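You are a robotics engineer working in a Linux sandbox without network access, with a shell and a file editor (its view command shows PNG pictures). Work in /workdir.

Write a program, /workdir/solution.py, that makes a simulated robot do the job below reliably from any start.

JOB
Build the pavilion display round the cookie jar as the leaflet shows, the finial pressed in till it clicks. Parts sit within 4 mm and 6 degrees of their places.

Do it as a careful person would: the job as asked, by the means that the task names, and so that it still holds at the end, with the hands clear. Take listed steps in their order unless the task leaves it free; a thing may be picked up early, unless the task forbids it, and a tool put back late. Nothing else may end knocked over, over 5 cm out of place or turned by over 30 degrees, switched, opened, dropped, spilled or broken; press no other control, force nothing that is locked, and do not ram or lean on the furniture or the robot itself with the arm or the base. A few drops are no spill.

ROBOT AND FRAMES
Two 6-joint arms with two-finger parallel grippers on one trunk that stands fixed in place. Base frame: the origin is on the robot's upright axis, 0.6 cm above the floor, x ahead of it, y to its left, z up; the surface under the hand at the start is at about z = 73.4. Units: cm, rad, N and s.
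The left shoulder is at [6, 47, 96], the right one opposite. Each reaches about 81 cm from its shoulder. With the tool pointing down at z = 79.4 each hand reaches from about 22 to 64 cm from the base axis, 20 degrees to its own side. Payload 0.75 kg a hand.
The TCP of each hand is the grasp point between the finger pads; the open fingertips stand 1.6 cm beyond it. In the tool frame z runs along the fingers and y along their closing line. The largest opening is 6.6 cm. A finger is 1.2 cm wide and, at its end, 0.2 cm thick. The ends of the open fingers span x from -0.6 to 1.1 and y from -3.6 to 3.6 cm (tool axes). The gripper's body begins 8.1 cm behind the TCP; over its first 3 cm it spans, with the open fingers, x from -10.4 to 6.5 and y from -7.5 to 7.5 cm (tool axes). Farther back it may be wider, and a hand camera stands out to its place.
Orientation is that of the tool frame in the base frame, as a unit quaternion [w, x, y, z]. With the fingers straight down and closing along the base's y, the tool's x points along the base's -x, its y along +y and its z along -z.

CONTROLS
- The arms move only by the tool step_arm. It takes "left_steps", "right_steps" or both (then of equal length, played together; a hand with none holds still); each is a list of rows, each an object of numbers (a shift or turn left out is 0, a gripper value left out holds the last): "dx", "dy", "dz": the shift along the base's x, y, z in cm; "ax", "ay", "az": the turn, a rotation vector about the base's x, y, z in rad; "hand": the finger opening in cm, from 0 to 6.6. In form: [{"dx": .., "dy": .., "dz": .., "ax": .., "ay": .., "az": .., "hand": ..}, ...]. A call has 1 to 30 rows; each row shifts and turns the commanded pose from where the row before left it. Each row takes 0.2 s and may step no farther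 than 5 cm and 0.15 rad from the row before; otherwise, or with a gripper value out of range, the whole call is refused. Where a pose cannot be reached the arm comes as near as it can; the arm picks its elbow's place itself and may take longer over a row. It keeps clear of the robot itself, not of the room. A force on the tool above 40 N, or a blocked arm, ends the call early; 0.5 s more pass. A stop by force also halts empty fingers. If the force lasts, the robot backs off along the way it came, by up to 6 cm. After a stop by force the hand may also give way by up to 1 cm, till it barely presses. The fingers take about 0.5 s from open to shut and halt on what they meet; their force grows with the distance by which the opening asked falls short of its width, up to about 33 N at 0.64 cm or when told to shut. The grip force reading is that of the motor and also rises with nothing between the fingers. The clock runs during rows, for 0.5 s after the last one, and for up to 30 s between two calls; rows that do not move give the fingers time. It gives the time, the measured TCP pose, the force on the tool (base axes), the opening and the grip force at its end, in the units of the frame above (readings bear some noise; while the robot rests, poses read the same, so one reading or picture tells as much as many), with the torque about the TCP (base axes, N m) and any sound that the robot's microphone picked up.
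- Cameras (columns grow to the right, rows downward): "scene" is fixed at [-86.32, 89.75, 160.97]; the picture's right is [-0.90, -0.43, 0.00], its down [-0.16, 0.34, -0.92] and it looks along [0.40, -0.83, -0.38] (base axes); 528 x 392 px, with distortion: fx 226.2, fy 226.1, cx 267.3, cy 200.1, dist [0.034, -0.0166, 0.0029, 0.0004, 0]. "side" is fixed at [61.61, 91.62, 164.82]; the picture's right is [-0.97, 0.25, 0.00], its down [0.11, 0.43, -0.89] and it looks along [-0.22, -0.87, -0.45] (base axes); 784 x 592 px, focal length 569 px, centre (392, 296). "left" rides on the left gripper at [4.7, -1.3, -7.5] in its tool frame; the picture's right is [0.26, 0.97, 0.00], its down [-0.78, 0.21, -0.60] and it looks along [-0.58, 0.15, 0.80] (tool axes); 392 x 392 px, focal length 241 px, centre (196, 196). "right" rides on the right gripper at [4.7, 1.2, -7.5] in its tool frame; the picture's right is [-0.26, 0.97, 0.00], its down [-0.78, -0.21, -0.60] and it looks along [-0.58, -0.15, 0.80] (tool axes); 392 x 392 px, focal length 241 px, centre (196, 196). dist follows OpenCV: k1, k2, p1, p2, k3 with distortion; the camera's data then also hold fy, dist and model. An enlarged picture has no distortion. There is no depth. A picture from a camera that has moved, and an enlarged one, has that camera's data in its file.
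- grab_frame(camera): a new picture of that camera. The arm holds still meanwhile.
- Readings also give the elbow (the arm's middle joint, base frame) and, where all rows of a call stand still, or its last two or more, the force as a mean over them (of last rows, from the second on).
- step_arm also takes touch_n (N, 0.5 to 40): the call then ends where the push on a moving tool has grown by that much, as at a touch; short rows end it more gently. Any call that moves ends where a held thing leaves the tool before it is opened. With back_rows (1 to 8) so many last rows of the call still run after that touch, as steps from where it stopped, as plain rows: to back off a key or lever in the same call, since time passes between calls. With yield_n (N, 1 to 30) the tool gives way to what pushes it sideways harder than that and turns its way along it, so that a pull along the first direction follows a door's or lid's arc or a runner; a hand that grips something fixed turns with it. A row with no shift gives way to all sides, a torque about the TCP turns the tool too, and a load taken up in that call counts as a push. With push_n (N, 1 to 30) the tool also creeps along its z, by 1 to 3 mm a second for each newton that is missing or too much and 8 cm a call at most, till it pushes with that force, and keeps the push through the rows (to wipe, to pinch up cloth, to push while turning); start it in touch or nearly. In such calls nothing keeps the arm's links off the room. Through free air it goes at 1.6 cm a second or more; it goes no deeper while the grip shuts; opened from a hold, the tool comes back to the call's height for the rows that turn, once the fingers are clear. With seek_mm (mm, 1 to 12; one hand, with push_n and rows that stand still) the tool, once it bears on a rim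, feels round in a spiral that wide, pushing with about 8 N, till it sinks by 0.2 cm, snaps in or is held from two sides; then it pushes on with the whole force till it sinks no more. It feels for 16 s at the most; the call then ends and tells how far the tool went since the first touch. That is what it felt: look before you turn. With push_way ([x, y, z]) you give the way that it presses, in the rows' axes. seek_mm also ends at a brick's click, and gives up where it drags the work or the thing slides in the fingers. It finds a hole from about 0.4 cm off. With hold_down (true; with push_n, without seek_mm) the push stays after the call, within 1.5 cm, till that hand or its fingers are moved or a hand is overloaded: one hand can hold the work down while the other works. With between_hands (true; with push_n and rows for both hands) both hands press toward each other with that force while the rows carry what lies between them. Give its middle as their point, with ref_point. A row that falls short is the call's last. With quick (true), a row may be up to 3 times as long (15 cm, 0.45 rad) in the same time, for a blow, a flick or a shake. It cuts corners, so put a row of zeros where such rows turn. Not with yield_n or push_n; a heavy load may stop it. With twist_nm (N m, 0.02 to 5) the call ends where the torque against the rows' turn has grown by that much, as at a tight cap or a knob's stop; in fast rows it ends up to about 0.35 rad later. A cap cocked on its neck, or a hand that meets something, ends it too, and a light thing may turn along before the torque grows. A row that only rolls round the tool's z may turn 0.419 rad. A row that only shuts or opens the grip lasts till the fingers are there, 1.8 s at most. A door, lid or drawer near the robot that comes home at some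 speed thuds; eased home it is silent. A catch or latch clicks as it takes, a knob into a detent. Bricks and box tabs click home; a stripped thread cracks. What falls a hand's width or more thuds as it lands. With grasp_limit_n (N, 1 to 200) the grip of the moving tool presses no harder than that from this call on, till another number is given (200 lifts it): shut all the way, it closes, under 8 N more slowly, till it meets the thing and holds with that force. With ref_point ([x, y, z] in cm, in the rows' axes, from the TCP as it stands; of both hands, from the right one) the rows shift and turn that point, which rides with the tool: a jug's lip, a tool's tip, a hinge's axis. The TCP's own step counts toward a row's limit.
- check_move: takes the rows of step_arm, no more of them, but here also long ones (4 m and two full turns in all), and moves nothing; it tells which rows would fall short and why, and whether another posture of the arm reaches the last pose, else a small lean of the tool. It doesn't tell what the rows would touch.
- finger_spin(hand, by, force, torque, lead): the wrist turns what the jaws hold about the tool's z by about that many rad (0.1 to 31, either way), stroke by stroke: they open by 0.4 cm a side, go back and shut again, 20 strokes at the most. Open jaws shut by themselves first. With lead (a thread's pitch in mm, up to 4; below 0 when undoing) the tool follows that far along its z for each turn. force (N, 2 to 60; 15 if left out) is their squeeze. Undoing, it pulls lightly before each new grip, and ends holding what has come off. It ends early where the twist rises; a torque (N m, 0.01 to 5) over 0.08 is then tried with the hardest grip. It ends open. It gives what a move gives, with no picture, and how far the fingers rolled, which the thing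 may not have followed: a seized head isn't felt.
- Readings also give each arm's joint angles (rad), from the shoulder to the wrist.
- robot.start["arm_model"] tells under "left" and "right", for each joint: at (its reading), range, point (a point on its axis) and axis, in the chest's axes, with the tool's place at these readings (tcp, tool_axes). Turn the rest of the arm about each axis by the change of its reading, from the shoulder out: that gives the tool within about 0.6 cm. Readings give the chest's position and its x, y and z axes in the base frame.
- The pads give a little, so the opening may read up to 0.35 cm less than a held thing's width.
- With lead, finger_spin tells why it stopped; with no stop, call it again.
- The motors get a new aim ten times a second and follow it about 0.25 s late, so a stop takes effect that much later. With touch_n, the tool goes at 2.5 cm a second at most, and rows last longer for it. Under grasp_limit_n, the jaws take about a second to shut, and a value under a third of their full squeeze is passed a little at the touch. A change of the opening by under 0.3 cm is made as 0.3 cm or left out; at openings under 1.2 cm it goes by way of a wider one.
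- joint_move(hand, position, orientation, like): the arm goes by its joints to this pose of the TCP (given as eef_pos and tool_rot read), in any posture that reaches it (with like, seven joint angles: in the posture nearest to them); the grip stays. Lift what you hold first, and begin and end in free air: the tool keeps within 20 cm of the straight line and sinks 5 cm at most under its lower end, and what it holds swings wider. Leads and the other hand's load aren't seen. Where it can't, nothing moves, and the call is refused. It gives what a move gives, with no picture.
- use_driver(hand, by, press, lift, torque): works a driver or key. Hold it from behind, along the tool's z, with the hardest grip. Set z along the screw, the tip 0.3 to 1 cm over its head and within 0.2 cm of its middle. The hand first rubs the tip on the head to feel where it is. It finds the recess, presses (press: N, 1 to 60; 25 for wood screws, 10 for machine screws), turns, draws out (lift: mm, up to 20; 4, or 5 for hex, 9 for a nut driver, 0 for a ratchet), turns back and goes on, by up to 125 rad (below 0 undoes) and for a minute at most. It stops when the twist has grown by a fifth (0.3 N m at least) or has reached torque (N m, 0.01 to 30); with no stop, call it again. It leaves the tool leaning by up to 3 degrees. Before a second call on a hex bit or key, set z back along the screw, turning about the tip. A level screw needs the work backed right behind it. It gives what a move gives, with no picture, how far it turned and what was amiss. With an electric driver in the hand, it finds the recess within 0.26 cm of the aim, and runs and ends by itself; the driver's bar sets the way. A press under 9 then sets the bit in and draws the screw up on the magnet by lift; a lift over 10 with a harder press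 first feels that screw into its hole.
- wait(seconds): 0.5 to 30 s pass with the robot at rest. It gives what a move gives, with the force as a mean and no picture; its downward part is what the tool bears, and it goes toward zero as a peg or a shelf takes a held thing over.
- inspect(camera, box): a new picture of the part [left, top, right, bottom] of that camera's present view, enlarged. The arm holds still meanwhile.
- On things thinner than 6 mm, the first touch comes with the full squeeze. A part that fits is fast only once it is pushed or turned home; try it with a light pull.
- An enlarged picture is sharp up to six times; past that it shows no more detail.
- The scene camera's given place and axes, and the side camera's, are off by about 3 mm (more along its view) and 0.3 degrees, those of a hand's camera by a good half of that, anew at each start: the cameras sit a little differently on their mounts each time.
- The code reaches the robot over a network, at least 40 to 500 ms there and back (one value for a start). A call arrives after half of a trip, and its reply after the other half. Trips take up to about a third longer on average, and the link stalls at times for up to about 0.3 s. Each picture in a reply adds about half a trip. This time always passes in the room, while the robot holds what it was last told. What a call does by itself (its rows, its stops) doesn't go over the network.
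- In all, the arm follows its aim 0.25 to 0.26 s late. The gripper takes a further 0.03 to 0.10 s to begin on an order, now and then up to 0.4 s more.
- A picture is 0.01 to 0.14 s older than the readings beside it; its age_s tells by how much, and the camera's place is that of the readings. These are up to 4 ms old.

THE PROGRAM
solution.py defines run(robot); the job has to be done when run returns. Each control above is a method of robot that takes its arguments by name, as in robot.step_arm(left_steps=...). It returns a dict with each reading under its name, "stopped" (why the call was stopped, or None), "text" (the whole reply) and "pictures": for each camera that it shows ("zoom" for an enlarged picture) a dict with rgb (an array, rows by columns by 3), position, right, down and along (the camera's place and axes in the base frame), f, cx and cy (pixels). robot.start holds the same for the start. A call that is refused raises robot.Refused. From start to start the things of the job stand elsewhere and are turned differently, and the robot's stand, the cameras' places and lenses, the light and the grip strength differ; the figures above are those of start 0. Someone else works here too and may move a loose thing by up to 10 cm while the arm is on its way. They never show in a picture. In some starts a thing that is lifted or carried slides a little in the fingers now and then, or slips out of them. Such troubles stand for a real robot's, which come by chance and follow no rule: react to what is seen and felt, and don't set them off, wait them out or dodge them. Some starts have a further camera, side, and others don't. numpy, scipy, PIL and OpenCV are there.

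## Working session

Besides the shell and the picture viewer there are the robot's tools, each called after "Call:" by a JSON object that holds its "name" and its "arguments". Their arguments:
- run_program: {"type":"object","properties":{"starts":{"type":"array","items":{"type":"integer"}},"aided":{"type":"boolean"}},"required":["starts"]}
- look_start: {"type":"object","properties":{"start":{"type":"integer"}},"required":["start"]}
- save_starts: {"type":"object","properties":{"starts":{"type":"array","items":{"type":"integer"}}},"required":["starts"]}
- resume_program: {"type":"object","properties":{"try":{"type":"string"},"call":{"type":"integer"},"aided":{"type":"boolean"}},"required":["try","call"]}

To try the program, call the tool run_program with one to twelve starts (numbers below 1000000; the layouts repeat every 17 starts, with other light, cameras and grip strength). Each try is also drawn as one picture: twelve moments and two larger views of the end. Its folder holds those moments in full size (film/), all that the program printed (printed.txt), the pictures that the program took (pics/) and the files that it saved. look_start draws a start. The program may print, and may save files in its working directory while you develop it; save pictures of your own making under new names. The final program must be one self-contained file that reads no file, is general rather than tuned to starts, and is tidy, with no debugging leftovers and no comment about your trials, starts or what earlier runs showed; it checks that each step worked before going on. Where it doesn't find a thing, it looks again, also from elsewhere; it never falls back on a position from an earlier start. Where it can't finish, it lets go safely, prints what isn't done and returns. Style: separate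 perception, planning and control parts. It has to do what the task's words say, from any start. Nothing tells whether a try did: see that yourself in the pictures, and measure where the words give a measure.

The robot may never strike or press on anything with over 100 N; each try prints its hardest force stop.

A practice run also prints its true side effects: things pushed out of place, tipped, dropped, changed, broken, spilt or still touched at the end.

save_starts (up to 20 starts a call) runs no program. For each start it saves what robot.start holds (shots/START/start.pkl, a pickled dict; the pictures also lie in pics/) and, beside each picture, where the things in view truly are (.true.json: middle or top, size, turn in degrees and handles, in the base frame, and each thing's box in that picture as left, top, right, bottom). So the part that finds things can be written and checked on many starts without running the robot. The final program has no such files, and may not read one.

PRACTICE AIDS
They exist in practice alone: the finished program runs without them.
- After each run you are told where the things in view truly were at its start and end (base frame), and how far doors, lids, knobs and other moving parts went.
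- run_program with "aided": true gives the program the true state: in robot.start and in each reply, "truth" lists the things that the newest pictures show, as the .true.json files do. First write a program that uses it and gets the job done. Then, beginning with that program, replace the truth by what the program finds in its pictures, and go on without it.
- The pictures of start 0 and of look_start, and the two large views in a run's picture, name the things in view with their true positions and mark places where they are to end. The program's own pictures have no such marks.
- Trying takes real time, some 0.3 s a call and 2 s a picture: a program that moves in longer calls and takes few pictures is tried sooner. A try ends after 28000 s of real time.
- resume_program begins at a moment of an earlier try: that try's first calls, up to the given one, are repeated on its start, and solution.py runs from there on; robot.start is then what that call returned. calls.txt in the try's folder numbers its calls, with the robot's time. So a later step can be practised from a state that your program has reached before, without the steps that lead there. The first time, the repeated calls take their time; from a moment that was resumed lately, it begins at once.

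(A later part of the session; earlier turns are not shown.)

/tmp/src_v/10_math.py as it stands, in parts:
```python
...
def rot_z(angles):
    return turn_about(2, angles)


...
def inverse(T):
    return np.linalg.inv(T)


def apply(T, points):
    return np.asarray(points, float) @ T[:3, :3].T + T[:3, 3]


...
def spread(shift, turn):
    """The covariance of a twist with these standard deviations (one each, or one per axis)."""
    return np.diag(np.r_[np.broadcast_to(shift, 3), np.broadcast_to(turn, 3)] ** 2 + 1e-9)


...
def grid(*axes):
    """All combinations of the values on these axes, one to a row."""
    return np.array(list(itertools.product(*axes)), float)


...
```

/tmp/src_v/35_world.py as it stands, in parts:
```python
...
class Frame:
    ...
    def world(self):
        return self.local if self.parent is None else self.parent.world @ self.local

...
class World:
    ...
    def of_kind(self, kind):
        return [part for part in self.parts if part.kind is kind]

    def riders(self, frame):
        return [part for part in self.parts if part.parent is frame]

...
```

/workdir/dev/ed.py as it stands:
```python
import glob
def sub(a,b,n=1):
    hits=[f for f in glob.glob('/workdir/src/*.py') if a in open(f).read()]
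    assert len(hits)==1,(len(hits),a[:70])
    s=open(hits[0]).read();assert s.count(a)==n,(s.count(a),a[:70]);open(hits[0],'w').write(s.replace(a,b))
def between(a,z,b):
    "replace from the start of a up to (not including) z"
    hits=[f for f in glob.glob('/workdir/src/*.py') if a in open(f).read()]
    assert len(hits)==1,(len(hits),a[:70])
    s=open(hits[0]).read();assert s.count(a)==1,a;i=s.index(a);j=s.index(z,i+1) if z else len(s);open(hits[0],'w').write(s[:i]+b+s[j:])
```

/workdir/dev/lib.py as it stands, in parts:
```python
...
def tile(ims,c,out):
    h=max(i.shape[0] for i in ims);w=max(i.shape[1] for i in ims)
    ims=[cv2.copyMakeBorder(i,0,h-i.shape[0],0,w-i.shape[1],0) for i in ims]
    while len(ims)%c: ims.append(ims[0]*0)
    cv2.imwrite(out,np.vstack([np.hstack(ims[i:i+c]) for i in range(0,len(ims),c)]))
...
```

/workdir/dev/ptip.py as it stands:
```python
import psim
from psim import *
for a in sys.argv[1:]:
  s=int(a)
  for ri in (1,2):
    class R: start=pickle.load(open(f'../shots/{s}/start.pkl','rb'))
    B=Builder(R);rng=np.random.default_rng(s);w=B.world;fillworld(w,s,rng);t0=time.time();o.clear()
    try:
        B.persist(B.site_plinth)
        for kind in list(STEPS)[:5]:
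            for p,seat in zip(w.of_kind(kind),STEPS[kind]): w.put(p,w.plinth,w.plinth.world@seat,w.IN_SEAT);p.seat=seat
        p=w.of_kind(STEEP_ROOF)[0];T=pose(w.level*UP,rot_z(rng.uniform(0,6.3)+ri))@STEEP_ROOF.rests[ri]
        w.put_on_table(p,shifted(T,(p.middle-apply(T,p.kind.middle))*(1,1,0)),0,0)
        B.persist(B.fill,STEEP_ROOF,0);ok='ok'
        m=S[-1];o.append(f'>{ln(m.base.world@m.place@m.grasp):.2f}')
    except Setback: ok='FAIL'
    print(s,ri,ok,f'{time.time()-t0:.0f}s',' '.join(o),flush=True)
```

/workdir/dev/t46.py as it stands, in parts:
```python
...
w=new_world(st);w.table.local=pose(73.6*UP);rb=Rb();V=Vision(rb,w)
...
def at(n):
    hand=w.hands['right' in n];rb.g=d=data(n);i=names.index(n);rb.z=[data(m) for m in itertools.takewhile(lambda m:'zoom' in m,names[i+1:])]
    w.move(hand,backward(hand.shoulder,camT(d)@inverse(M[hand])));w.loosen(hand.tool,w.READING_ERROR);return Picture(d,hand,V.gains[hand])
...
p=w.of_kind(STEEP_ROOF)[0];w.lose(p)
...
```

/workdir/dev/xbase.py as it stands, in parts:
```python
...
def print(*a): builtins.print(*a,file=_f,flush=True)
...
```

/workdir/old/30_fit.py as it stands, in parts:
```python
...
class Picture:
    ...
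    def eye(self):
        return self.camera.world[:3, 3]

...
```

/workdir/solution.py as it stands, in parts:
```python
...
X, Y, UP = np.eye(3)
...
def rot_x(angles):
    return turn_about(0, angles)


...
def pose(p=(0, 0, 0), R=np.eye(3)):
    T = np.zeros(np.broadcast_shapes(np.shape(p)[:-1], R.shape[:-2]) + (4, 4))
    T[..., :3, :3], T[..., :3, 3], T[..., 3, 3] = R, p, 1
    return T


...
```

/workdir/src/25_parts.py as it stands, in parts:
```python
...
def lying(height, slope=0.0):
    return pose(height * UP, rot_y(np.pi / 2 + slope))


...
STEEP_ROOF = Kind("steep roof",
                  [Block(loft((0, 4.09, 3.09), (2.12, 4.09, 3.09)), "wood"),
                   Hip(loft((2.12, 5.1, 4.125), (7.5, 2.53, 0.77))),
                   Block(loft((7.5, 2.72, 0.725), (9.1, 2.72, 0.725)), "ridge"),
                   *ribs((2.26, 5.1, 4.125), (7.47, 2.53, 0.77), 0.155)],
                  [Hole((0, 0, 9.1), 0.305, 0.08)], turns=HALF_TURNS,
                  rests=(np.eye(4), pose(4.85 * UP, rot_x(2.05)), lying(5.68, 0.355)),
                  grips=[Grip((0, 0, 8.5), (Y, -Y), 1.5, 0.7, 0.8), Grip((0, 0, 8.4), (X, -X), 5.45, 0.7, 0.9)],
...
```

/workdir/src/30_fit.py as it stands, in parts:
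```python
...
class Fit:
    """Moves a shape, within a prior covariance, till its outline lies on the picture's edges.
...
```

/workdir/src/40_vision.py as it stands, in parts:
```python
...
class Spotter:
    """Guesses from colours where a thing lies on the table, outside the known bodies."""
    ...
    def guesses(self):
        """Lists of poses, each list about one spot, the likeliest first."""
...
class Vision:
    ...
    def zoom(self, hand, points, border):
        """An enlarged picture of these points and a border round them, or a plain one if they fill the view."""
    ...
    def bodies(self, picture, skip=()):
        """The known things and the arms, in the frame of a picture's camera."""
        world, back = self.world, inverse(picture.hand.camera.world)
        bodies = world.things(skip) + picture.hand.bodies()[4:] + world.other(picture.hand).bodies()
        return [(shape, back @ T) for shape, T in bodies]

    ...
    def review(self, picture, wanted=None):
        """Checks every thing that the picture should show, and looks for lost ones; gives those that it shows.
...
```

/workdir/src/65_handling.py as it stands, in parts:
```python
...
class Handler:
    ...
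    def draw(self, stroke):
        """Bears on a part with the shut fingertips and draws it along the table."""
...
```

```bash
cd /workdir; cp -r src old/src_032; cd dev; cat >> t46.py <<'EOF'
if os.environ.get('G'):
  ims=[]
  for n in '793 795 798 800 802 804 806 856'.split():
    pic=at(n+'_right');V.review(pic);p.parent=None;oth=V.bodies(pic)
    for gs in Spotter(pic,p.kind,p.kind,w.level,oth).guesses():
        print(n,[(apply(T,p.kind.middle).round(0).tolist(),T[:3,2].round(1).tolist()) for T in gs][:8],len(gs))
EOF
G=1 python t46.py | tail -n +13 | cut -c1-400
```

```text
793 [([42.0, -24.0, 78.0], [0.0, 0.0, 1.0]), ([42.0, -24.0, 78.0], [0.0, 0.0, 1.0]), ([41.0, -25.0, 76.0], [0.9, -0.2, -0.5]), ([41.0, -25.0, 76.0], [-0.9, 0.2, -0.5]), ([43.0, -23.0, 78.0], [0.0, 0.0, 1.0]), ([43.0, -23.0, 78.0], [0.0, 0.0, 1.0]), ([43.0, -26.0, 78.0], [0.9, -0.3, -0.3]), ([43.0, -26.0, 78.0], [-0.9, 0.3, -0.3])] 18
795 [([41.0, -25.0, 78.0], [0.0, 0.0, 1.0]), ([41.0, -25.0, 78.0], [0.0, 0.0, 1.0]), ([42.0, -26.0, 78.0], [0.9, -0.2, -0.3]), ([42.0, -26.0, 78.0], [-0.9, 0.2, -0.3]), ([42.0, -26.0, 78.0], [0.0, 0.0, 1.0]), ([42.0, -26.0, 78.0], [0.0, 0.0, 1.0]), ([42.0, -25.0, 76.0], [0.9, -0.1, -0.5]), ([42.0, -25.0, 76.0], [-0.9, 0.1, -0.5])] 18
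798 [([42.0, -25.0, 78.0], [0.0, 0.0, 1.0]), ([42.0, -25.0, 78.0], [0.0, 0.0, 1.0]), ([42.0, -27.0, 78.0], [0.0, 0.0, 1.0]), ([42.0, -27.0, 78.0], [0.0, 0.0, 1.0]), ([42.0, -26.0, 78.0], [0.9, -0.4, -0.3]), ([42.0, -26.0, 78.0], [-0.9, 0.4, -0.3]), ([43.0, -23.0, 78.0], [0.0, 0.0, 1.0]), ([43.0, -23.0, 78.0], [0.0, 0.0, 1.0])] 16
800 [([41.0, -25.0, 78.0], [0.0, 0.0, 1.0]), ([41.0, -25.0, 78.0], [0.0, 0.0, 1.0]), ([43.0, -26.0, 78.0], [0.0, 0.0, 1.0]), ([43.0, -26.0, 78.0], [0.0, 0.0, 1.0]), ([41.0, -23.0, 78.0], [0.0, 0.0, 1.0]), ([41.0, -23.0, 78.0], [0.0, 0.0, 1.0]), ([42.0, -25.0, 77.0], [0.9, -0.1, -0.5]), ([42.0, -25.0, 77.0], [-0.9, 0.1, -0.5])] 18
802 [([41.0, -25.0, 78.0], [0.0, 0.0, 1.0]), ([41.0, -25.0, 78.0], [0.0, 0.0, 1.0]), ([41.0, -25.0, 77.0], [0.8, -0.4, -0.5]), ([41.0, -25.0, 77.0], [-0.8, 0.4, -0.5]), ([42.0, -23.0, 78.0], [0.0, 0.0, 1.0]), ([42.0, -23.0, 78.0], [0.0, 0.0, 1.0]), ([41.0, -27.0, 78.0], [0.0, 0.0, 1.0]), ([41.0, -27.0, 78.0], [0.0, 0.0, 1.0])] 18
804 [([40.0, -24.0, 78.0], [0.0, 0.0, 1.0]), ([40.0, -24.0, 78.0], [0.0, 0.0, 1.0]), ([41.0, -26.0, 78.0], [0.0, 0.0, 1.0]), ([41.0, -26.0, 78.0], [0.0, 0.0, 1.0]), ([41.0, -25.0, 77.0], [0.8, -0.3, -0.5]), ([41.0, -25.0, 77.0], [-0.8, 0.3, -0.5]), ([41.0, -24.0, 77.0], [0.7, -0.6, -0.5]), ([41.0, -24.0, 77.0], [-0.7, 0.6, -0.5])] 12
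804 [([44.0, -24.0, 78.0], [0.0, 0.0, 1.0]), ([44.0, -24.0, 78.0], [0.0, 0.0, 1.0]), ([43.0, -26.0, 78.0], [0.9, -0.2, -0.3]), ([43.0, -26.0, 78.0], [-0.9, 0.2, -0.3])] 4
806 [([41.0, -25.0, 78.0], [0.0, 0.0, 1.0]), ([41.0, -25.0, 78.0], [0.0, 0.0, 1.0]), ([42.0, -26.0, 78.0], [0.9, -0.2, -0.3]), ([42.0, -26.0, 78.0], [-0.9, 0.2, -0.3]), ([42.0, -25.0, 77.0], [0.9, -0.1, -0.5]), ([42.0, -25.0, 77.0], [-0.9, 0.1, -0.5]), ([41.0, -24.0, 78.0], [0.0, 0.0, 1.0]), ([41.0, -24.0, 78.0], [0.0, 0.0, 1.0])] 18
856 [([41.0, -25.0, 78.0], [0.0, 0.0, 1.0]), ([41.0, -25.0, 78.0], [0.0, 0.0, 1.0]), ([42.0, -23.0, 78.0], [0.0, 0.0, 1.0]), ([42.0, -23.0, 78.0], [0.0, 0.0, 1.0]), ([42.0, -24.0, 77.0], [0.9, -0.0, -0.5]), ([42.0, -24.0, 77.0], [-0.9, 0.0, -0.5]), ([40.0, -24.0, 77.0], [0.7, 0.6, -0.5]), ([40.0, -24.0, 77.0], [-0.7, -0.6, -0.5])] 14
856 [([41.0, -21.0, 78.0], [0.0, 0.0, 1.0]), ([41.0, -21.0, 78.0], [0.0, 0.0, 1.0]), ([42.0, -23.0, 77.0], [0.6, -0.7, -0.5]), ([42.0, -23.0, 77.0], [-0.6, 0.7, -0.5])] 4
```

```bash
cd /workdir; cmp solution.py old/final_032.py && diff -r src old/src_032 && echo same; rm -rf /tmp/srcx; cp -r src /tmp/srcx; python - <<'EOF'
f='/tmp/srcx/25_parts.py';s=open(f).read()
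a="rests=(np.eye(4), pose(4.85 * UP, rot_x(2.05)), lying(5.68, 0.355)),"
assert a in s
open(f,'w').write(s.replace(a,"rests=(np.eye(4), pose(4.85 * UP, rot_x(2.05)), lying(5.68, 0.355), pose(4.5 * UP, rot_x(1.68)), lying(5.25)),"))
EOF
cd dev; SRC=/tmp/srcx python t46.py
```

```text
same
[] 73.57528632518466
793 False [] False 1.6s
795 False [] False 1.7s
798 False [] False 1.6s
800 False [] False 1.6s
802 False [] False 1.6s
804 False [] False 1.6s
806 False [] False 1.6s
849 False [] False 1.6s
852 False [] False 1.5s
854 False [] False 1.2s
856 False ['0.48>0.48'] False 3.2s
```

```bash
cd /workdir/dev; sed -n '1,/^p=w.of_kind(STEEP_ROOF)/p' t46.py > t47.py; cp t47.py t46b.py; cat >> t47.py <<'EOF'
ims=[]
for n in '793 795 800 806 856'.split():
    pic=at(n+'_right');V.review(pic);p.parent=None;oth=V.bodies(pic);C=pic.hand.camera.world;fs=[]
    z=V.zoom(pic.hand,np.array([43.2,-24.8,78.4])+grid((-6,6),(-6,6),[0]),1)
    for th in np.arange(1.1,2.1,.15):
        T=pose((43.2,-24.8,78.4),rot_z(np.radians(-98))@rot_x(-th))@pose(-p.kind.middle)
        fs.append(Fit(z,p.kind,inverse(C)@T,spread(1,.12),oth))
    f=max(fs,key=lambda f:f.merit);T=C@f.pose;print(n,[round(float(g.support),2) for g in fs],apply(T,p.kind.middle),T[:3,2],T[:3,0],'whole',Fit(pic,p.kind,f.pose,spread(.2,.03),oth).support);ims.append(draw(z,[f],1))
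tile(ims,3,'/tmp/o4.png')
EOF
python t47.py
```

```text
[] 73.57528632518466
793 [0.82, 0.82, 0.81, 0.48, 0.44, 0.46, 0.48] [ 42.358 -25.33   79.035] [ 0.893 -0.138  0.428] [-0.148 -0.989 -0.011] whole 0.8916614828122374
795 [0.84, 0.84, 0.84, 0.9, 0.42, 0.49, 0.5] [ 42.577 -25.281  78.731] [ 0.893 -0.138  0.429] [-0.151 -0.989 -0.005] whole 0.8838536248575543
800 [0.83, 0.83, 0.82, 0.49, 0.41, 0.44, 0.45] [ 42.432 -25.316  78.826] [ 0.895 -0.132  0.425] [-0.149 -0.989  0.008] whole 0.9014480012724415
806 [0.87, 0.87, 0.86, 0.56, 0.53, 0.53, 0.52] [ 42.541 -25.273  78.9  ] [ 0.892 -0.141  0.43 ] [-0.152 -0.988 -0.007] whole 0.9247750313234284
856 [0.93, 0.94, 0.93, 0.94, 0.45, 0.48, 0.39] [ 42.377 -25.337  78.994] [ 0.894 -0.133  0.427] [-0.149 -0.989  0.006] whole 0.8812236437822786
```

View /tmp/o4.png

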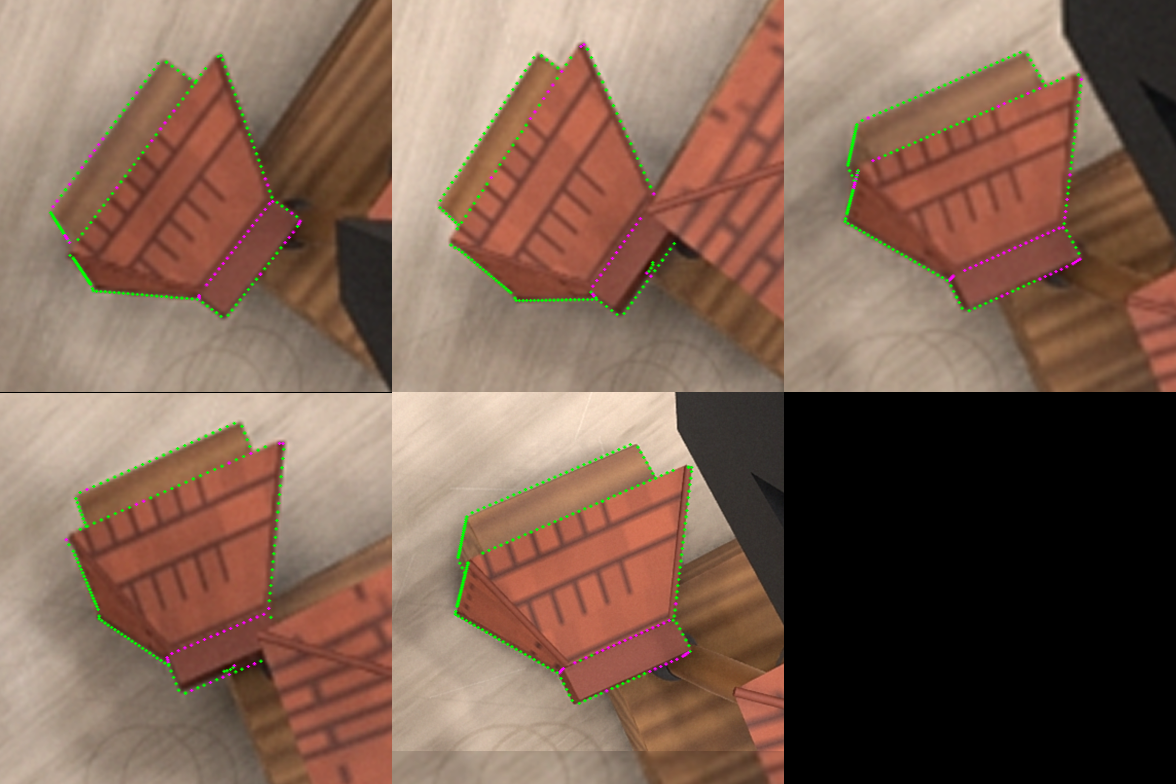

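```bash
cd /workdir/dev; cat > /tmp/e.py <<'EOF'
from ed import *
sub("rests=(np.eye(4), pose(4.85 * UP, rot_x(2.05)), lying(5.68, 0.355)),","""rests=(np.eye(4), pose(2.79 * UP, rot_x(1.125)), lying(3.69, -0.44),
                         pose(4.85 * UP, rot_x(2.05)), lying(5.68, 0.355)),""")
EOF
PYTHONPATH=. python /tmp/e.py; python -c "
from lib import *
for r in STEEP_ROOF.rests: print(np.sort(apply(r,STEEP_ROOF.corners)[:,2])[:10])"; python t46.py; sed -i 's/for ri in (1,2):/for ri in (1,2,3,4):/' ptip.py; (python ptip.py 1 3 5 7 9 11 13 15 > /tmp/a.txt 2>&1 & python ptip.py 0 4 6 8 10 12 16 > /tmp/b.txt 2>&1; wait); sort -k2,2n -k1,1n /tmp/a.txt /tmp/b.txt | cut -c1-110
```

```text
[0.   0.   0.   0.   2.12 2.12 2.12 2.12 2.12 2.12]
[-0.053 -0.053 -0.044 -0.044 -0.036 -0.036 -0.018 -0.018 -0.012 -0.012]
[-0.075 -0.075 -0.065 -0.065 -0.055 -0.055 -0.027 -0.027 -0.021 -0.021]
[-0.006 -0.006  0.008  0.008  0.011  0.011  0.021  0.021  0.06   0.06 ]
[-0.042 -0.042 -0.033 -0.033 -0.027 -0.027 -0.015 -0.015  0.026  0.026]
[] 73.56909789984094
793 True ['0.91>0.91'] (array([ 42.511, -25.223,  78.346]), array([ 0.892, -0.135,  0.431]), array([ 0.15 ,  0.989, -0.   ])) 2.2s
795 True ['0.89>0.89'] (array([ 42.566, -25.201,  78.369]), array([ 0.892, -0.132,  0.431]), array([0.147, 0.989, 0.   ])) 2.5s
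798 True ['0.92>0.92'] (array([ 42.506, -25.193,  78.409]), array([ 0.893, -0.132,  0.431]), array([0.145, 0.989, 0.001])) 2.7s
800 True ['0.88>0.88'] (array([ 42.5  , -25.19 ,  78.454]), array([ 0.893, -0.134,  0.431]), array([ 0.149,  0.989, -0.001])) 1.7s
802 True ['0.89>0.89'] (array([ 42.503, -25.172,  78.469]), array([ 0.893, -0.132,  0.431]), array([ 0.146,  0.989, -0.   ])) 2.0s
804 True ['0.88>0.88'] (array([ 42.468, -25.149,  78.47 ]), array([ 0.892, -0.138,  0.431]), array([ 0.153,  0.988, -0.   ])) 2.0s
806 True ['0.94>0.94'] (array([ 42.498, -25.156,  78.477]), array([ 0.892, -0.133,  0.432]), array([0.147, 0.989, 0.   ])) 2.8s
849 True ['0.90>0.90'] (array([ 42.518, -25.17 ,  78.477]), array([ 0.893, -0.132,  0.431]), array([ 0.147,  0.989, -0.   ])) 2.3s
852 True ['0.90>0.90'] (array([ 42.505, -25.197,  78.486]), array([ 0.892, -0.135,  0.431]), array([0.149, 0.989, 0.001])) 2.7s
854 True ['0.94>0.94'] (array([ 42.504, -25.15 ,  78.491]), array([ 0.893, -0.132,  0.431]), array([0.146, 0.989, 0.001])) 2.4s
856 True ['0.95>0.95'] (array([ 42.459, -25.153,  78.503]), array([ 0.892, -0.134,  0.431]), array([ 0.149,  0.989, -0.001])) 1.9s
Trying again, because no steep roof can be brought to its seat.
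Trying again, because no steep roof can be brought to its seat.
Trying again, because no steep roof can be brought to its seat.
Trying again, because no steep roof can be brought to its seat.
Trying again, because no steep roof can be brought to its seat.
Trying again, because no steep roof can be brought to its seat.
Trying again, because no steep roof can be brought to its seat.
Trying again, because no steep roof can be brought to its seat.
Trying again, because no steep roof can be brought to its seat.
Trying again, because no steep roof can be brought to its seat.
Trying again, because no steep roof can be brought to its seat.
Trying again, because no steep roof can be brought to its seat.
Trying again, because no steep roof can be brought to its seat.
Trying again, because no steep roof can be brought to its seat.
Trying again, because no steep roof can be brought to its seat.
Trying again, because no steep roof can be brought to its seat.
Trying again, because no steep roof can be brought to its seat.
Trying again, because no steep roof can be brought to its seat.
Trying again, because no steep roof can be brought to its seat.
Trying again, because no steep roof can be brought to its seat.
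Trying again, because no steep roof can be brought to its seat.
Trying again, because no steep roof can be brought to its seat.
Trying again, because no steep roof can be brought to its seat.
Trying again, because no steep roof can be brought to its seat.
Trying again, because no steep roof can be brought to its seat.
Trying again, because no steep roof can be brought to its seat.
Trying again, because no steep roof can be brought to its seat.
Trying again, because no steep roof can be brought to its seat.
Trying again, because no steep roof can be brought to its seat.
Trying again, because no steep roof can be brought to its seat.
Trying again, because no steep roof can be brought to its seat.
Trying again, because no steep roof can be brought to its seat.
Trying again, because no steep roof can be brought to its seat.
Trying again, because no steep roof can be brought to its seat.
Trying again, because no steep roof can be brought to its seat.
Trying again, because no steep roof can be brought to its seat.
Trying again, because no steep roof can be brought to its seat.
Trying again, because no steep roof can be brought to its seat.
Trying again, because no steep roof can be brought to its seat.
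Trying again, because no steep roof can be brought to its seat.
Trying again, because no steep roof can be brought to its seat.
Trying again, because no steep roof can be brought to its seat.
Trying again, because no steep roof can be brought to its seat.
Trying again, because no steep roof can be brought to its seat.
Trying again, because no steep roof can be brought to its seat.
Trying again, because no steep roof can be brought to its seat.
Trying again, because no steep roof can be brought to its seat.
Trying again, because no steep roof can be brought to its seat.
0 1 ok 0s st:r3(0.6) >0.52
1 1 ok 0s st:r3(0.6) >0.52
3 1 ok 0s st:r3(0.3) >0.83
4 1 ok 0s st:r4(0.3) >0.82
5 1 ok 0s st:r4(0.0) >1.12
6 1 ok 0s st:r3(0.6) >0.53
7 1 ok 0s st:r4(0.1) >0.98
8 1 ok 0s st:r3(0.3) >0.83
9 1 ok 1s st:r8(0.6)* st:r3(0.5) >0.67
10 1 ok 0s st:r4(0.0) >1.12
11 1 ok 0s st:r4(0.1) >1.27
12 1 ok 0s st:r3(0.6) >0.52
13 1 ok 0s st:r3(0.6) >0.52
15 1 ok 0s st:r3(0.6) >0.52
16 1 ok 0s st:r3(0.6) >0.52
0 2 ok 0s st:r2(0.3) >0.83
1 2 ok 0s st:r2(0.3) >0.83
3 2 ok 0s st:r2(0.3) >0.83
4 2 ok 0s st:r1(0.6) >0.53
5 2 ok 0s st:r1(0.6) >0.53
6 2 ok 0s st:r1(0.6) >0.53
7 2 ok 0s st:r2(0.1) >0.98
8 2 ok 0s st:r2(0.0) >1.13
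9 2 ok 0s st:r2(0.4) >0.68
10 2 ok 0s st:r1(0.6) >0.53
11 2 ok 0s st:r1(0.6) >0.53
12 2 ok 0s st:r2(0.0) >1.13
13 2 ok 0s st:r2(0.0) >1.13
15 2 ok 1s st:r5(0.4)* st:r1(0.6) >0.53
16 2 ok 0s st:r2(0.1) >0.98
0 3 ok 3s st:r10(0.1)* st:r5(0.9) >1.15
1 3 FAIL 24s <NO STEEP ROOF CAN BE BROUGHT TO ITS SEAT>
3 3 ok 1s st:r7(0.6) >1.45
4 3 FAIL 27s <NO STEEP ROOF CAN BE BROUGHT TO ITS SEAT>
5 3 ok 6s st:r12(0.0)* st:r5(0.9) >1.15
6 3 ok 1s st:r6(0.6) >1.45
7 3 ok 1s st:r6(0.9) >1.15
8 3 ok 1s st:r6(0.6) >1.45
9 3 FAIL 27s <NO STEEP ROOF CAN BE BROUGHT TO ITS SEAT>
10 3 ok 1s st:r5(0.9) >1.15
11 3 ok 1s st:r5(0.6) >1.45
12 3 ok 1s st:r6(0.6) >1.45
13 3 FAIL 21s <NO STEEP ROOF CAN BE BROUGHT TO ITS SEAT>
15 3 FAIL 29s <NO STEEP ROOF CAN BE BROUGHT TO ITS SEAT>
16 3 ok 1s st:r8(0.4) >1.60
0 4 FAIL 6s <NO STEEP ROOF CAN BE BROUGHT TO ITS SEAT>
1 4 ok 0s st:r3(0.8) >1.18
3 4 ok 0s st:r3(0.8) >1.18
4 4 FAIL 7s <NO STEEP ROOF CAN BE BROUGHT TO ITS SEAT>
5 4 ok 0s st:r3(0.8) >1.18
6 4 ok 0s st:r5(0.6) >1.33
7 4 ok 0s st:r3(0.8) >1.18
8 4 ok 0s st:r3(0.8) >1.18
9 4 ok 0s st:r4(0.8) >1.18
10 4 ok 1s st:r22(0.1)* st:r4(0.6) >1.33
11 4 FAIL 7s <NO STEEP ROOF CAN BE BROUGHT TO ITS SEAT>
12 4 ok 0s st:r3(0.8) >1.18
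13 4 ok 0s st:r4(0.8) >1.18
15 4 ok 0s st:r3(0.8) >1.18
16 4 ok 0s st:r5(0.6) >1.33
```

```bash
cd /workdir/dev; (python sv2.py $(cd ../runs; ls -d 026_* 030_*) > /tmp/sa.txt 2>&1 & python sv2.py $(cd ../runs; ls -d 027_* 031_*) > /tmp/sb.txt 2>&1; wait); cat /tmp/sa.txt /tmp/sb.txt | awk '$3>0 || $6>0.8 || NF>7'; cat /tmp/sa.txt /tmp/sb.txt | wc -l; cat mkrs.py; sed -n 100,125p log.py | cut -c1-260; grep -n "def snap" -A8 log.py | cut -c1-260
```

```text
Traceback (most recent call last):
  File "/workdir/dev/sv2.py", line 56, in <module>
  File "/workdir/src/40_vision.py", line 278, in review
    there = self.track(part, picture, part is wanted) if part.known else None
TypeError: tr() takes 3 positional arguments but 4 were given
Traceback (most recent call last):
  File "/workdir/dev/sv2.py", line 56, in <module>
  File "/workdir/src/40_vision.py", line 278, in review
    there = self.track(part, picture, part is wanted) if part.known else None
TypeError: tr() takes 3 positional arguments but 4 were given
16
from rp import *
import base64
R=Run(sys.argv[1]);sn=R.snaps[int(sys.argv[2])];sn=sn.get('resume',sn);sn={k:sn[k] for k in('cov','frames','arms','gains','brink')};sn['cov']=sn['cov'].astype(float)+1e-7*np.eye(len(sn['cov']))
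open('rs.py','w').write(f"D.state,D.start=pickle.loads(zlib.decompress(base64.b64decode('{base64.b64encode(zlib.compress(pickle.dumps((sn,R.start)))).decode()}')))\nD.maxset=8\n")
        e=(D.press[1]-s.hand.tool.world)[:3,3];D.press[2].append(f"{e[2]:.2f}/{norm(e[:2]):.1f}:{s.force[2]:.0f}");_st(s,0,0,D.press[1])
wrap(Arm,'_ramp',after=_rp);wrap(Handler,'press_home',_mv('PRESS'))
def _st(s,r,b,T):
    e=twist_to(T,s.hand.tool.world);print(f'[{D.n}]',s.hand.name[0],T[:3,3],e[:3],np.degrees(e[3:]),np.degrees(s.command-s.hand.readings),s.force,f'{np.degrees(s.droop):.3f}',file=D.steps)
wrap(Arm,'step_to',after=_st)
def _sb(s,*a):
    Exception.__init__(s,*a);_fl();L('SETBACK',*a);D.setbacks+=1
    if D.setbacks>D.maxset: raise Halt
Setback.__init__=_sb
wrap(Builder,'__init__',after=lambda s,*a:(setattr(D,'B',s),D.state and restore(s,D.state)))
_run=run
def run(robot):
    D.out=open('out.txt','w');D.steps=open('steps.txt','w');D.t0=time.time();tap=Tap(robot)
    if D.state: tap.start={**D.start,**{k:v for k,v in robot.start.items() if k!='pictures'}};Builder.take_stock=lambda s:True
    try: _run(tap)
    except Halt: L('HALT')
    except Exception: L(traceback.format_exc());print('crash')
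    L('BELIEF',[(nm(p),p.middle.round(2).tolist()) for p in D.B.world.parts])
    _fl();flush_pics();L(f'END t={D.t:.0f} real={time.time()-D.t0:.0f} cpu={time.process_time():.0f}');D.out.close();D.steps.close()
    for s in D.snaps.values():
        if 'cov' in s: s['cov']=s['cov'].astype(np.float32)
    st={k:v for k,v in tap.start.items() if k!='pictures'};st['pictures']={h:{**tap.start['pictures'][h],'rgb':tap.start['pictures'][h]['rgb']*0} for h in('left','right')}
    open('snaps.pkz','wb').write(zlib.compress(pickle.dumps(dict(start=st,snaps=D.snaps)),1))
8:def snap():
9-    w=D.B.world;fr=list(w.rows);H=D.B.handler
10-    return dict(cov=w.cov.copy(),frames=[{k:(('F',fr.index(v)) if isinstance(v,Frame) else v) for k,v in f.__dict__.items() if k!='kind'} for f in fr],
11-      arms=[{k:v for k,v in a.__dict__.items() if k not in('robot','world','hand')} for a in H.arms.values()],gains=[H.vision.gains.get(h) for h in w.hands],brink=w.brink)
12-def restore(B,s):
13-    w=B.world;fr=list(w.rows);w.cov=s['cov'].copy();w.brink=s.get("brink",np.zeros((1,3)));B.handler.vision.mounted=set(w.hands)
14-    for f,d in zip(fr,s['frames']): f.__dict__.update({k:(fr[v[1]] if isinstance(v,tuple) and len(v)==2 and isinstance(v[0],str) else v) for k,v in d.items()})
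15-    for a,d in zip(B.handler.arms.values(),s['arms']): a.__dict__.update(d)
16-    for h,g in zip(w.hands,s['gains']):
```

```bash
cd /workdir; cat dev/sv2.py; ls; ls runs | tail -30; diff -r src old/src_032
```

```text
from rp import *
def errs(world,truth):
    o=[];E=[]
    for p in world.parts:
        if p.kind is POST: continue
        if not p.known: o.append(p.kind.name+' LOST');continue
        c=[true_pose(t) for t in truth if kind_of(t) is p.kind]
        if not c: continue
        T=min(c,key=lambda T:norm(T[:3,3]-p.world[:3,3]));T=p.kind.nearest_copy(T,p.world);E.append((p,twist_to(T,p.world)))
    m=np.median([e[:2] for p,e in E],0)
    for p,e in E:
        if p.kind is not LEAFLET and (norm(e[:2]-m)>.9 or norm(e[3:])>.12): o.append(f"{p.kind.name} BAD {norm(e[:2]-m):.1f}/{np.degrees(norm(e[3:])):.0f}")
    return '; '.join(o)
F=[];_l=World.learn
def learn(s,f,c,fit): F.append(fit);_l(s,f,c,fit)
World.learn=learn
_t=Vision.track
def tr(s,p,pic):
    r=_t(s,p,pic)
    if r is False: L.append(f'!{p.kind.name[:6]}')
    return r
Vision.track=tr
_s=Vision.spot
def sp(s,p,pic):
    r=_s(s,p,pic)
    if r and p.kind in TOLD_BY_HOLES: L.append(f'{i}{p.kind.name[:2].upper()}{F[-1].support*100:.0f}h{F[-1].holes:.0f}')
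    return r
Vision.spot=sp
Z=[];A=[];_b=Vision._best_fit;_i=Fit.__init__
def ini(s,*a): _i(s,*a);A.append(s)
Fit.__init__=ini
def bf(s,p,G,pic,o):
    A.clear();r=_b(s,p,G,pic,o)
    if os.environ.get('K','#') in p.kind.name and r.support>.72:
        print(' ',i,round(pic.f),[f'{x.support:.2f}/{x.sought}/h{x.holes:.0f}/s{x.strength:.2f}'+'*'*(x is r) for x in A]);Z.append(draw(pic,[r],1))
    return r
Vision._best_fit=bf
for name in sys.argv[1:]:
    R=Run(name);end=int([l for l in open(R.dir+'/out.txt') if 'SURVEYED' in l][0].split(']')[0][1:]);ns=[n for n in sorted(R.files) if n<=end]
    world=new_world(R.start);L=[];t=time.time();groups=[]
    for n in ns:
        d=dict(R.snaps[n]['cam'],rgb=cv2.imread(R.files[n])[...,::-1],n=n,h=R.snaps[n]['hand'],q=[h.readings for h in R.world(n).hands])
        if groups and np.allclose(groups[-1][0]['q'],d['q']): groups[-1].append(d)
        else: groups.append([d])
    class Rb:
        start=R.start
        def grab_frame(s,camera): return {'pictures':{camera:g[0]}}
        def inspect(s,camera,box):
            e=g[0];k=392/(box[2]-box[0]);o=dict(f=e['f']*k,cx=(e['cx']-box[0])*k,cy=(e['cy']-box[1])*k,rgb=np.zeros((392,392,3),np.uint8))
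            for z in sorted(g,key=lambda z:z['f']):
                s=o['f']/z['f'];cv2.warpAffine(np.ascontiguousarray(z['rgb']),np.array([[s,0,o['cx']-.5-s*(z['cx']-.5)],[0,s,o['cy']-.5-s*(z['cy']-.5)]]),(392,392),o['rgb'],cv2.INTER_CUBIC,cv2.BORDER_TRANSPARENT)
            return {'pictures':{'zoom':o}}
    v=Vision(Rb(),world)
    for i,g in enumerate(groups):
        for h,q in zip(world.hands,g[0]['q']): world.move(h,q)
        v.review(v.shoot(world.hands[g[0]['h']=='right']))
    W=R.world(max(R.files));lf=world.of_kind(LEAFLET)[0];LF=W.of_kind(LEAFLET)[0]
    e=twist_to(LF.world,lf.world) if lf.known and LF.known else np.full(6,np.nan)
    if world.holder.known and W.holder.known and norm(world.holder.middle-W.holder.middle)<2: e[:3]-=world.holder.middle-W.holder.middle
    print(name,f'{world.level-W.level:.2f} {len(world.riders(None))} {norm(e[:2]):.2f} {np.degrees(e[5]):.1f} {np.degrees(max(np.abs(a.offsets-b.offsets).max() for a,b in zip(world.hands,W.hands))):.2f} {time.time()-t:.0f}',*[l for l in L if l[0]=='!'],flush=True)
dev
old
pics
runs
shots
solution.py
src
start0
030_start582828
030_start846727
030_start876066
030_start88394
030_start937009
030_start983449
031_start116334
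031_start138156
031_start181213
031_start372454
031_start470654
031_start582828
031_start59303
031_start646653
031_start705986
031_start918561
031_start937009
031_start983449
032_start213674
032_start232796
032_start322201
032_start324896
032_start334614
032_start460397
032_start592932
032_start604325
032_start616342
032_start685935
032_start696854
032_start771374
diff -r src/25_parts.py old/src_032/25_parts.py
96,97c96
<                   rests=(np.eye(4), pose(2.79 * UP, rot_x(1.125)), lying(3.69, -0.44),
<                          pose(4.85 * UP, rot_x(2.05)), lying(5.68, 0.355)),
---
>                   rests=(np.eye(4), pose(4.85 * UP, rot_x(2.05)), lying(5.68, 0.355)),
```

```bash
cd /workdir/dev; sed -i 's/^def tr(s,p,pic):/def tr(s,p,pic,*a,**k):/; s/r=_t(s,p,pic)$/r=_t(s,p,pic,*a,**k)/' sv2.py; grep -n "def track\|def spot\|def _best_fit\|def review" ../src/40_vision.py; 
L=($(cd ../runs; ls -d 026_* 027_* 030_* 031_*)); (timeout 560 python sv2.py ${L[@]:0:24} > /tmp/sv_a.txt 2>&1 &) ; timeout 560 python sv2.py ${L[@]:24} > /tmp/sv_b.txt 2>&1; sleep 5; cat /tmp/sv_a.txt /tmp/sv_b.txt | cut -c1-160
```

```text
172:    def track(self, part, picture, wanted=False):
208:    def spot(self, part, picture):
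243:    def _best_fit(self, part, guesses, picture, others):
269:    def review(self, picture, wanted=None):
026_start157212 -0.05 0 0.11 0.4 0.22 14
026_start3988 -0.03 0 0.14 0.1 0.43 8
026_start428074 -0.03 0 0.09 -0.2 0.33 12
026_start537386 -0.08 0 0.21 0.1 0.19 13
026_start553580 -0.03 0 0.11 -0.1 0.27 12
026_start564233 0.15 0 0.19 0.2 0.25 9
026_start620214 0.04 0 0.25 0.1 0.29 10
026_start694454 -0.01 0 0.16 0.0 0.47 9
026_start794646 0.15 0 0.05 0.1 0.35 9
026_start801562 0.12 0 0.09 0.0 0.56 12
026_start811655 -0.10 0 0.10 0.1 0.28 11
026_start84136 0.13 0 0.21 0.2 0.33 9
027_start1025 -0.04 1 0.10 0.0 0.18 15
027_start121449 -0.20 0 0.20 0.1 0.87 11
027_start278122 0.01 0 0.31 0.3 0.30 10
027_start305683 0.04 0 0.15 -0.0 0.27 10
027_start347982 -0.13 0 0.07 0.0 0.59 12
027_start517846 -0.04 0 0.13 -0.0 0.55 11
027_start53898 0.00 0 0.21 0.0 0.35 13
027_start553098 -0.03 0 0.30 0.3 0.33 9
027_start620214 0.09 0 0.24 0.1 0.26 10
027_start692378 -0.08 0 0.25 0.3 0.30 10
027_start794646 0.02 0 0.08 -0.0 0.34 9
027_start84136 0.17 0 0.32 0.2 0.39 9
030_start181213 -0.06 0 0.01 -0.1 0.20 9
030_start198125 -0.12 0 0.88 0.2 0.34 12
030_start303634 0.10 0 0.48 -0.2 0.57 11
030_start445394 0.16 0 0.17 0.3 0.28 12
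030_start501575 -0.19 0 0.06 0.2 0.50 11 !plinth
030_start517687 0.10 0 0.28 -0.1 0.43 10
030_start582828 -0.03 1 0.02 -0.0 0.09 12
030_start846727 0.09 0 0.19 0.3 0.58 11 !leafle
030_start876066 -0.16 1 0.12 0.1 0.40 14
030_start88394 -0.16 0 0.11 -0.0 0.17 12
030_start937009 0.01 0 0.01 -0.0 0.04 10
030_start983449 -0.02 0 0.17 0.2 0.14 12
031_start116334 0.10 0 0.38 0.1 0.40 11
031_start138156 0.10 0 0.15 -0.2 0.32 9
031_start181213 -0.12 0 0.29 0.1 0.63 8
031_start372454 -0.09 0 0.18 0.2 0.36 11
031_start470654 -0.02 0 0.12 0.1 0.66 10
031_start582828 -0.03 1 0.16 0.2 0.24 12
031_start59303 -0.17 0 0.69 0.4 0.45 11
031_start646653 -0.07 0 0.07 0.2 0.30 10
031_start705986 -0.06 0 0.17 0.0 0.55 8
031_start918561 -0.03 2 0.24 0.1 0.46 15
031_start937009 -0.11 0 0.16 0.1 0.48 11
031_start983449 0.02 0 0.66 0.2 0.18 11
```

```bash
cd /workdir/dev; grep -n "SRC" lib.py; cat >> sv2.py <<'E'
    sr=world.of_kind(STEEP_ROOF)[0]
    print('    lost',[p.kind.name for p in world.riders(None)],'steep up',round(sr.world[2,2],3) if sr.known else None,flush=True)
E
(SRC=../old/src_032 timeout 500 python sv2.py 030_start582828 030_start876066 031_start582828 031_start918561 030_start501575 030_start846727 > /tmp/sv_old.txt 2>&1 &); timeout 500 python sv2.py 030_start582828 030_start876066 031_start582828 031_start918561 030_start501575 030_start846727 > /tmp/sv_new.txt 2>&1; sleep 6; cat /tmp/sv_old.txt; echo; cat /tmp/sv_new.txt
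```

```text
3:for _f in sorted(glob.glob(os.environ.get('SRC','/workdir/src')+'/*.py')): exec(compile(open(_f).read(),_f,'exec'))
030_start582828 -0.03 1 0.02 -0.0 0.09 9
    lost ['steep roof'] steep up None
030_start876066 -0.16 1 0.12 0.1 0.40 11
    lost ['steep roof'] steep up None
031_start582828 -0.03 1 0.15 0.2 0.23 10
    lost ['steep roof'] steep up None
031_start918561 -0.03 2 0.24 0.1 0.46 12
    lost ['steep roof', 'cookie jar'] steep up None
030_start501575 -0.23 0 0.08 0.1 0.48 9 !plinth
    lost [] steep up 1.0
030_start846727 0.09 0 0.20 0.3 0.58 9 !leafle
    lost [] steep up 1.0

030_start582828 -0.03 1 0.02 -0.0 0.09 12
    lost ['steep roof'] steep up None
030_start876066 -0.16 1 0.12 0.1 0.40 15
    lost ['steep roof'] steep up None
031_start582828 -0.03 1 0.16 0.2 0.24 13
    lost ['steep roof'] steep up None
031_start918561 -0.03 2 0.24 0.1 0.46 16
    lost ['steep roof', 'cookie jar'] steep up None
030_start501575 -0.19 0 0.06 0.2 0.50 11 !plinth
    lost [] steep up 1.0
030_start846727 0.09 0 0.19 0.3 0.58 10 !leafle
    lost [] steep up 1.0
```

```bash
cd /workdir/dev; L=($(cd ../runs; ls -d 026_* 027_* 030_* 031_*)); (timeout 560 python sv2.py ${L[@]:0:24} > /tmp/sv_a.txt 2>&1 &) ; timeout 560 python sv2.py ${L[@]:24} > /tmp/sv_b.txt 2>&1; sleep 8; cat /tmp/sv_a.txt /tmp/sv_b.txt | grep "steep up" | sort | uniq -c; sed -n 165,300p ../src/40_vision.py
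```

```text
      1     lost ['steep roof', 'cookie jar'] steep up None
      4     lost ['steep roof'] steep up None
     43     lost [] steep up 1.0
        start, _, cov = self.world.seen_from(hand.tool, hand.camera)
        fingers = Shape(finger(-1, hand.opening) + finger(1, hand.opening), spacing=5)
        fit = Fit(picture, fingers, start, cov + self.SEARCH, [])
        if fit.support > 0.75:
            self.world.learn(hand.tool, hand.camera, fit)
            self.mounted.add(hand)

    def track(self, part, picture, wanted=False):
        """Fits a part near where it is believed to be: True if there, False if gone, None if unclear."""
        world, camera = self.world, picture.hand.camera
        start, J, cov = world.seen_from(part, camera)
        shape, others = world.shape_of(part), self.bodies(picture, [part, *world.riders(part)])
        shown = share_shown(picture, shape, start, others)
        if not shown:
            return None
        fit = Fit(picture, shape, start, 2 * cov + self.SEARCH, others)
        if fit.sought >= 20 and not isinstance(part.parent, Part):
            own, slack = J[:, world.rows[part]], self.NUDGED if part.parent is world.table else self.SLID
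            wider = Fit(picture, shape, start, cov + self.SEARCH + own @ slack @ own.T, others)
            better = wider.strength > 1.2 * fit.strength or slack is self.SLID and wider.misses < fit.misses - 6
            if better and wider.support > 0.8 and wider.sought > 0.7 * fit.sought:
                world.loosen(part, slack)
                fit = wider
        if wanted and part.parent is world.table:
            fit = self._or_propped(part, fit, picture, others)
        if part.kind in TOLD_BY_HOLES and part.parent is world.table and fit.holes < -3:
            return False
        if fit.support >= 0.6:
            world.learn(part, camera, fit)
            return True
        return False if fit.support < 0.45 and fit.sought >= 20 and shown > 0.6 else None

    def watch(self, load, base, pictures):
        """Follows a held part, if any, and a base with all in its seats, if any; gives those that were seen."""
        things = []
        if base:
            self.world.loosen(base, self.NUDGED / 100)
            things += [base, *(part for part in self.world.riders(base) if part.seat is not None)]
        if load:
            self.world.loosen(load, self.SLID / 16)
            things.append(load)
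        return {thing for picture in pictures for thing in things if self.track(thing, picture)}

    def spot(self, part, picture):
        """Looks for a lost part in the seats near its hint, then on the table; tells whether it was found."""
        world, shape, others = self.world, self.world.shape_of(part), self.bodies(picture)
        for base, seat in world.empty_seats(part.kind):
            if part.hint is not None and norm(apply(base.world @ seat, shape.middle) - part.hint) < 8:
                world.put(part, base, base.world @ seat, self.UNSETTLED)
                start, _, cov = world.seen_from(part, picture.hand.camera)
                fit = Fit(picture, shape, start, cov + self.SEARCH, others)
                if fit.support > 0.85 and fit.sought > 30:
                    world.learn(part, picture.hand.camera, fit)
                    return True
        for guesses in Spotter(picture, part.kind, shape, world.level, others).guesses():
            if shape.radius > 3 and self._best_fit(part, guesses, picture, others).support < 0.55:
                continue
            closeup = self.zoom(picture.hand, np.vstack([apply(T, shape.corners) for T in guesses]), 2)
            fit = self._best_fit(part, guesses, closeup, others)
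            if part.hint is not None:
                fit = self._or_propped(part, fit, closeup, others)
            if fit.support > 0.72:
                if self._beyond_doubt(part.kind, fit, share_shown(closeup, shape, fit.pose, others)):
                    world.learn(part, picture.hand.camera, fit)
                    return True
                world.lose(part)
        part.parent = None
        return False

    @staticmethod
    def _beyond_doubt(kind, fit, shown):
        """Whether a good fit takes in enough of a thing to tell how it lies."""
        if kind in TOLD_BY_HOLES:
            return fit.holes > 2 and fit.support > 0.8 and shown > 0.45
        if kind is JAR:
            return fit.support > 0.88 and shown > 0.85
        return shown > {LEAFLET: 0.3, FINIAL: 0.6}.get(kind, 0.85)

    def _best_fit(self, part, guesses, picture, others):
        """Puts a part at the guess that fits best, and gives that fit."""
        world, shape, fits = self.world, self.world.shape_of(part), []
        for T in guesses:
            world.put_on_table(part, T, 10, 0.1)
            start, _, cov = world.seen_from(part, picture.hand.camera)
            ray = unit(start[:3, 3])
            sideways = block_diag(np.eye(3) - np.outer(ray, ray), np.zeros((3, 3))) / (0.2 + 0.05 * shape.radius) ** 2
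            fits.append(Fit(picture, shape, start, inverse(inverse(cov) + sideways) + self.SEARCH, others))
        fit, T = max(zip(fits, guesses), key=lambda pair: pair[0].merit)
        world.put_on_table(part, T, 10, 1)
        return fit

    def _or_propped(self, part, fit, picture, others):
        """Replaces a poor fit of a part on the table, if it fits well with one end up on another thing."""
        if part.kind in PROPPABLE and fit.support < 0.8:
            start, J, _ = self.world.seen_from(part, picture.hand.camera)
            own = J[:, self.world.rows[part]]
            for T in (start, fit.pose):
                propped = Fit(picture, fit.shape, T, self.SEARCH + own @ self.PROPPED @ own.T, others)
                rise = (apply(picture.hand.camera.world @ propped.pose, part.kind.middle) - part.middle) @ UP
                if rise > 0.3 and propped.support > 0.88 and propped.sought > max(0.7 * fit.sought, 40):
                    self.world.loosen(part, self.PROPPED)
                    return propped
        return fit

    def review(self, picture, wanted=None):
        """Checks every thing that the picture should show, and looks for lost ones; gives those that it shows.

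        The wanted part, which a hand is about to take, gets a more thorough look.
        """
        if picture.hand not in self.mounted:
            self.find_fingers(picture)
        seen = set()
        for part in self.world.parts:
            there = self.track(part, picture, part is wanted) if part.known else None
            if there:
                seen.add(part)
            elif there is False and part.parent is self.world.table:
                self.world.lose(part)
        for part in self.world.parts:
            if part.parent is None and self.spot(part, picture):
                seen.add(part)
        return seen
```

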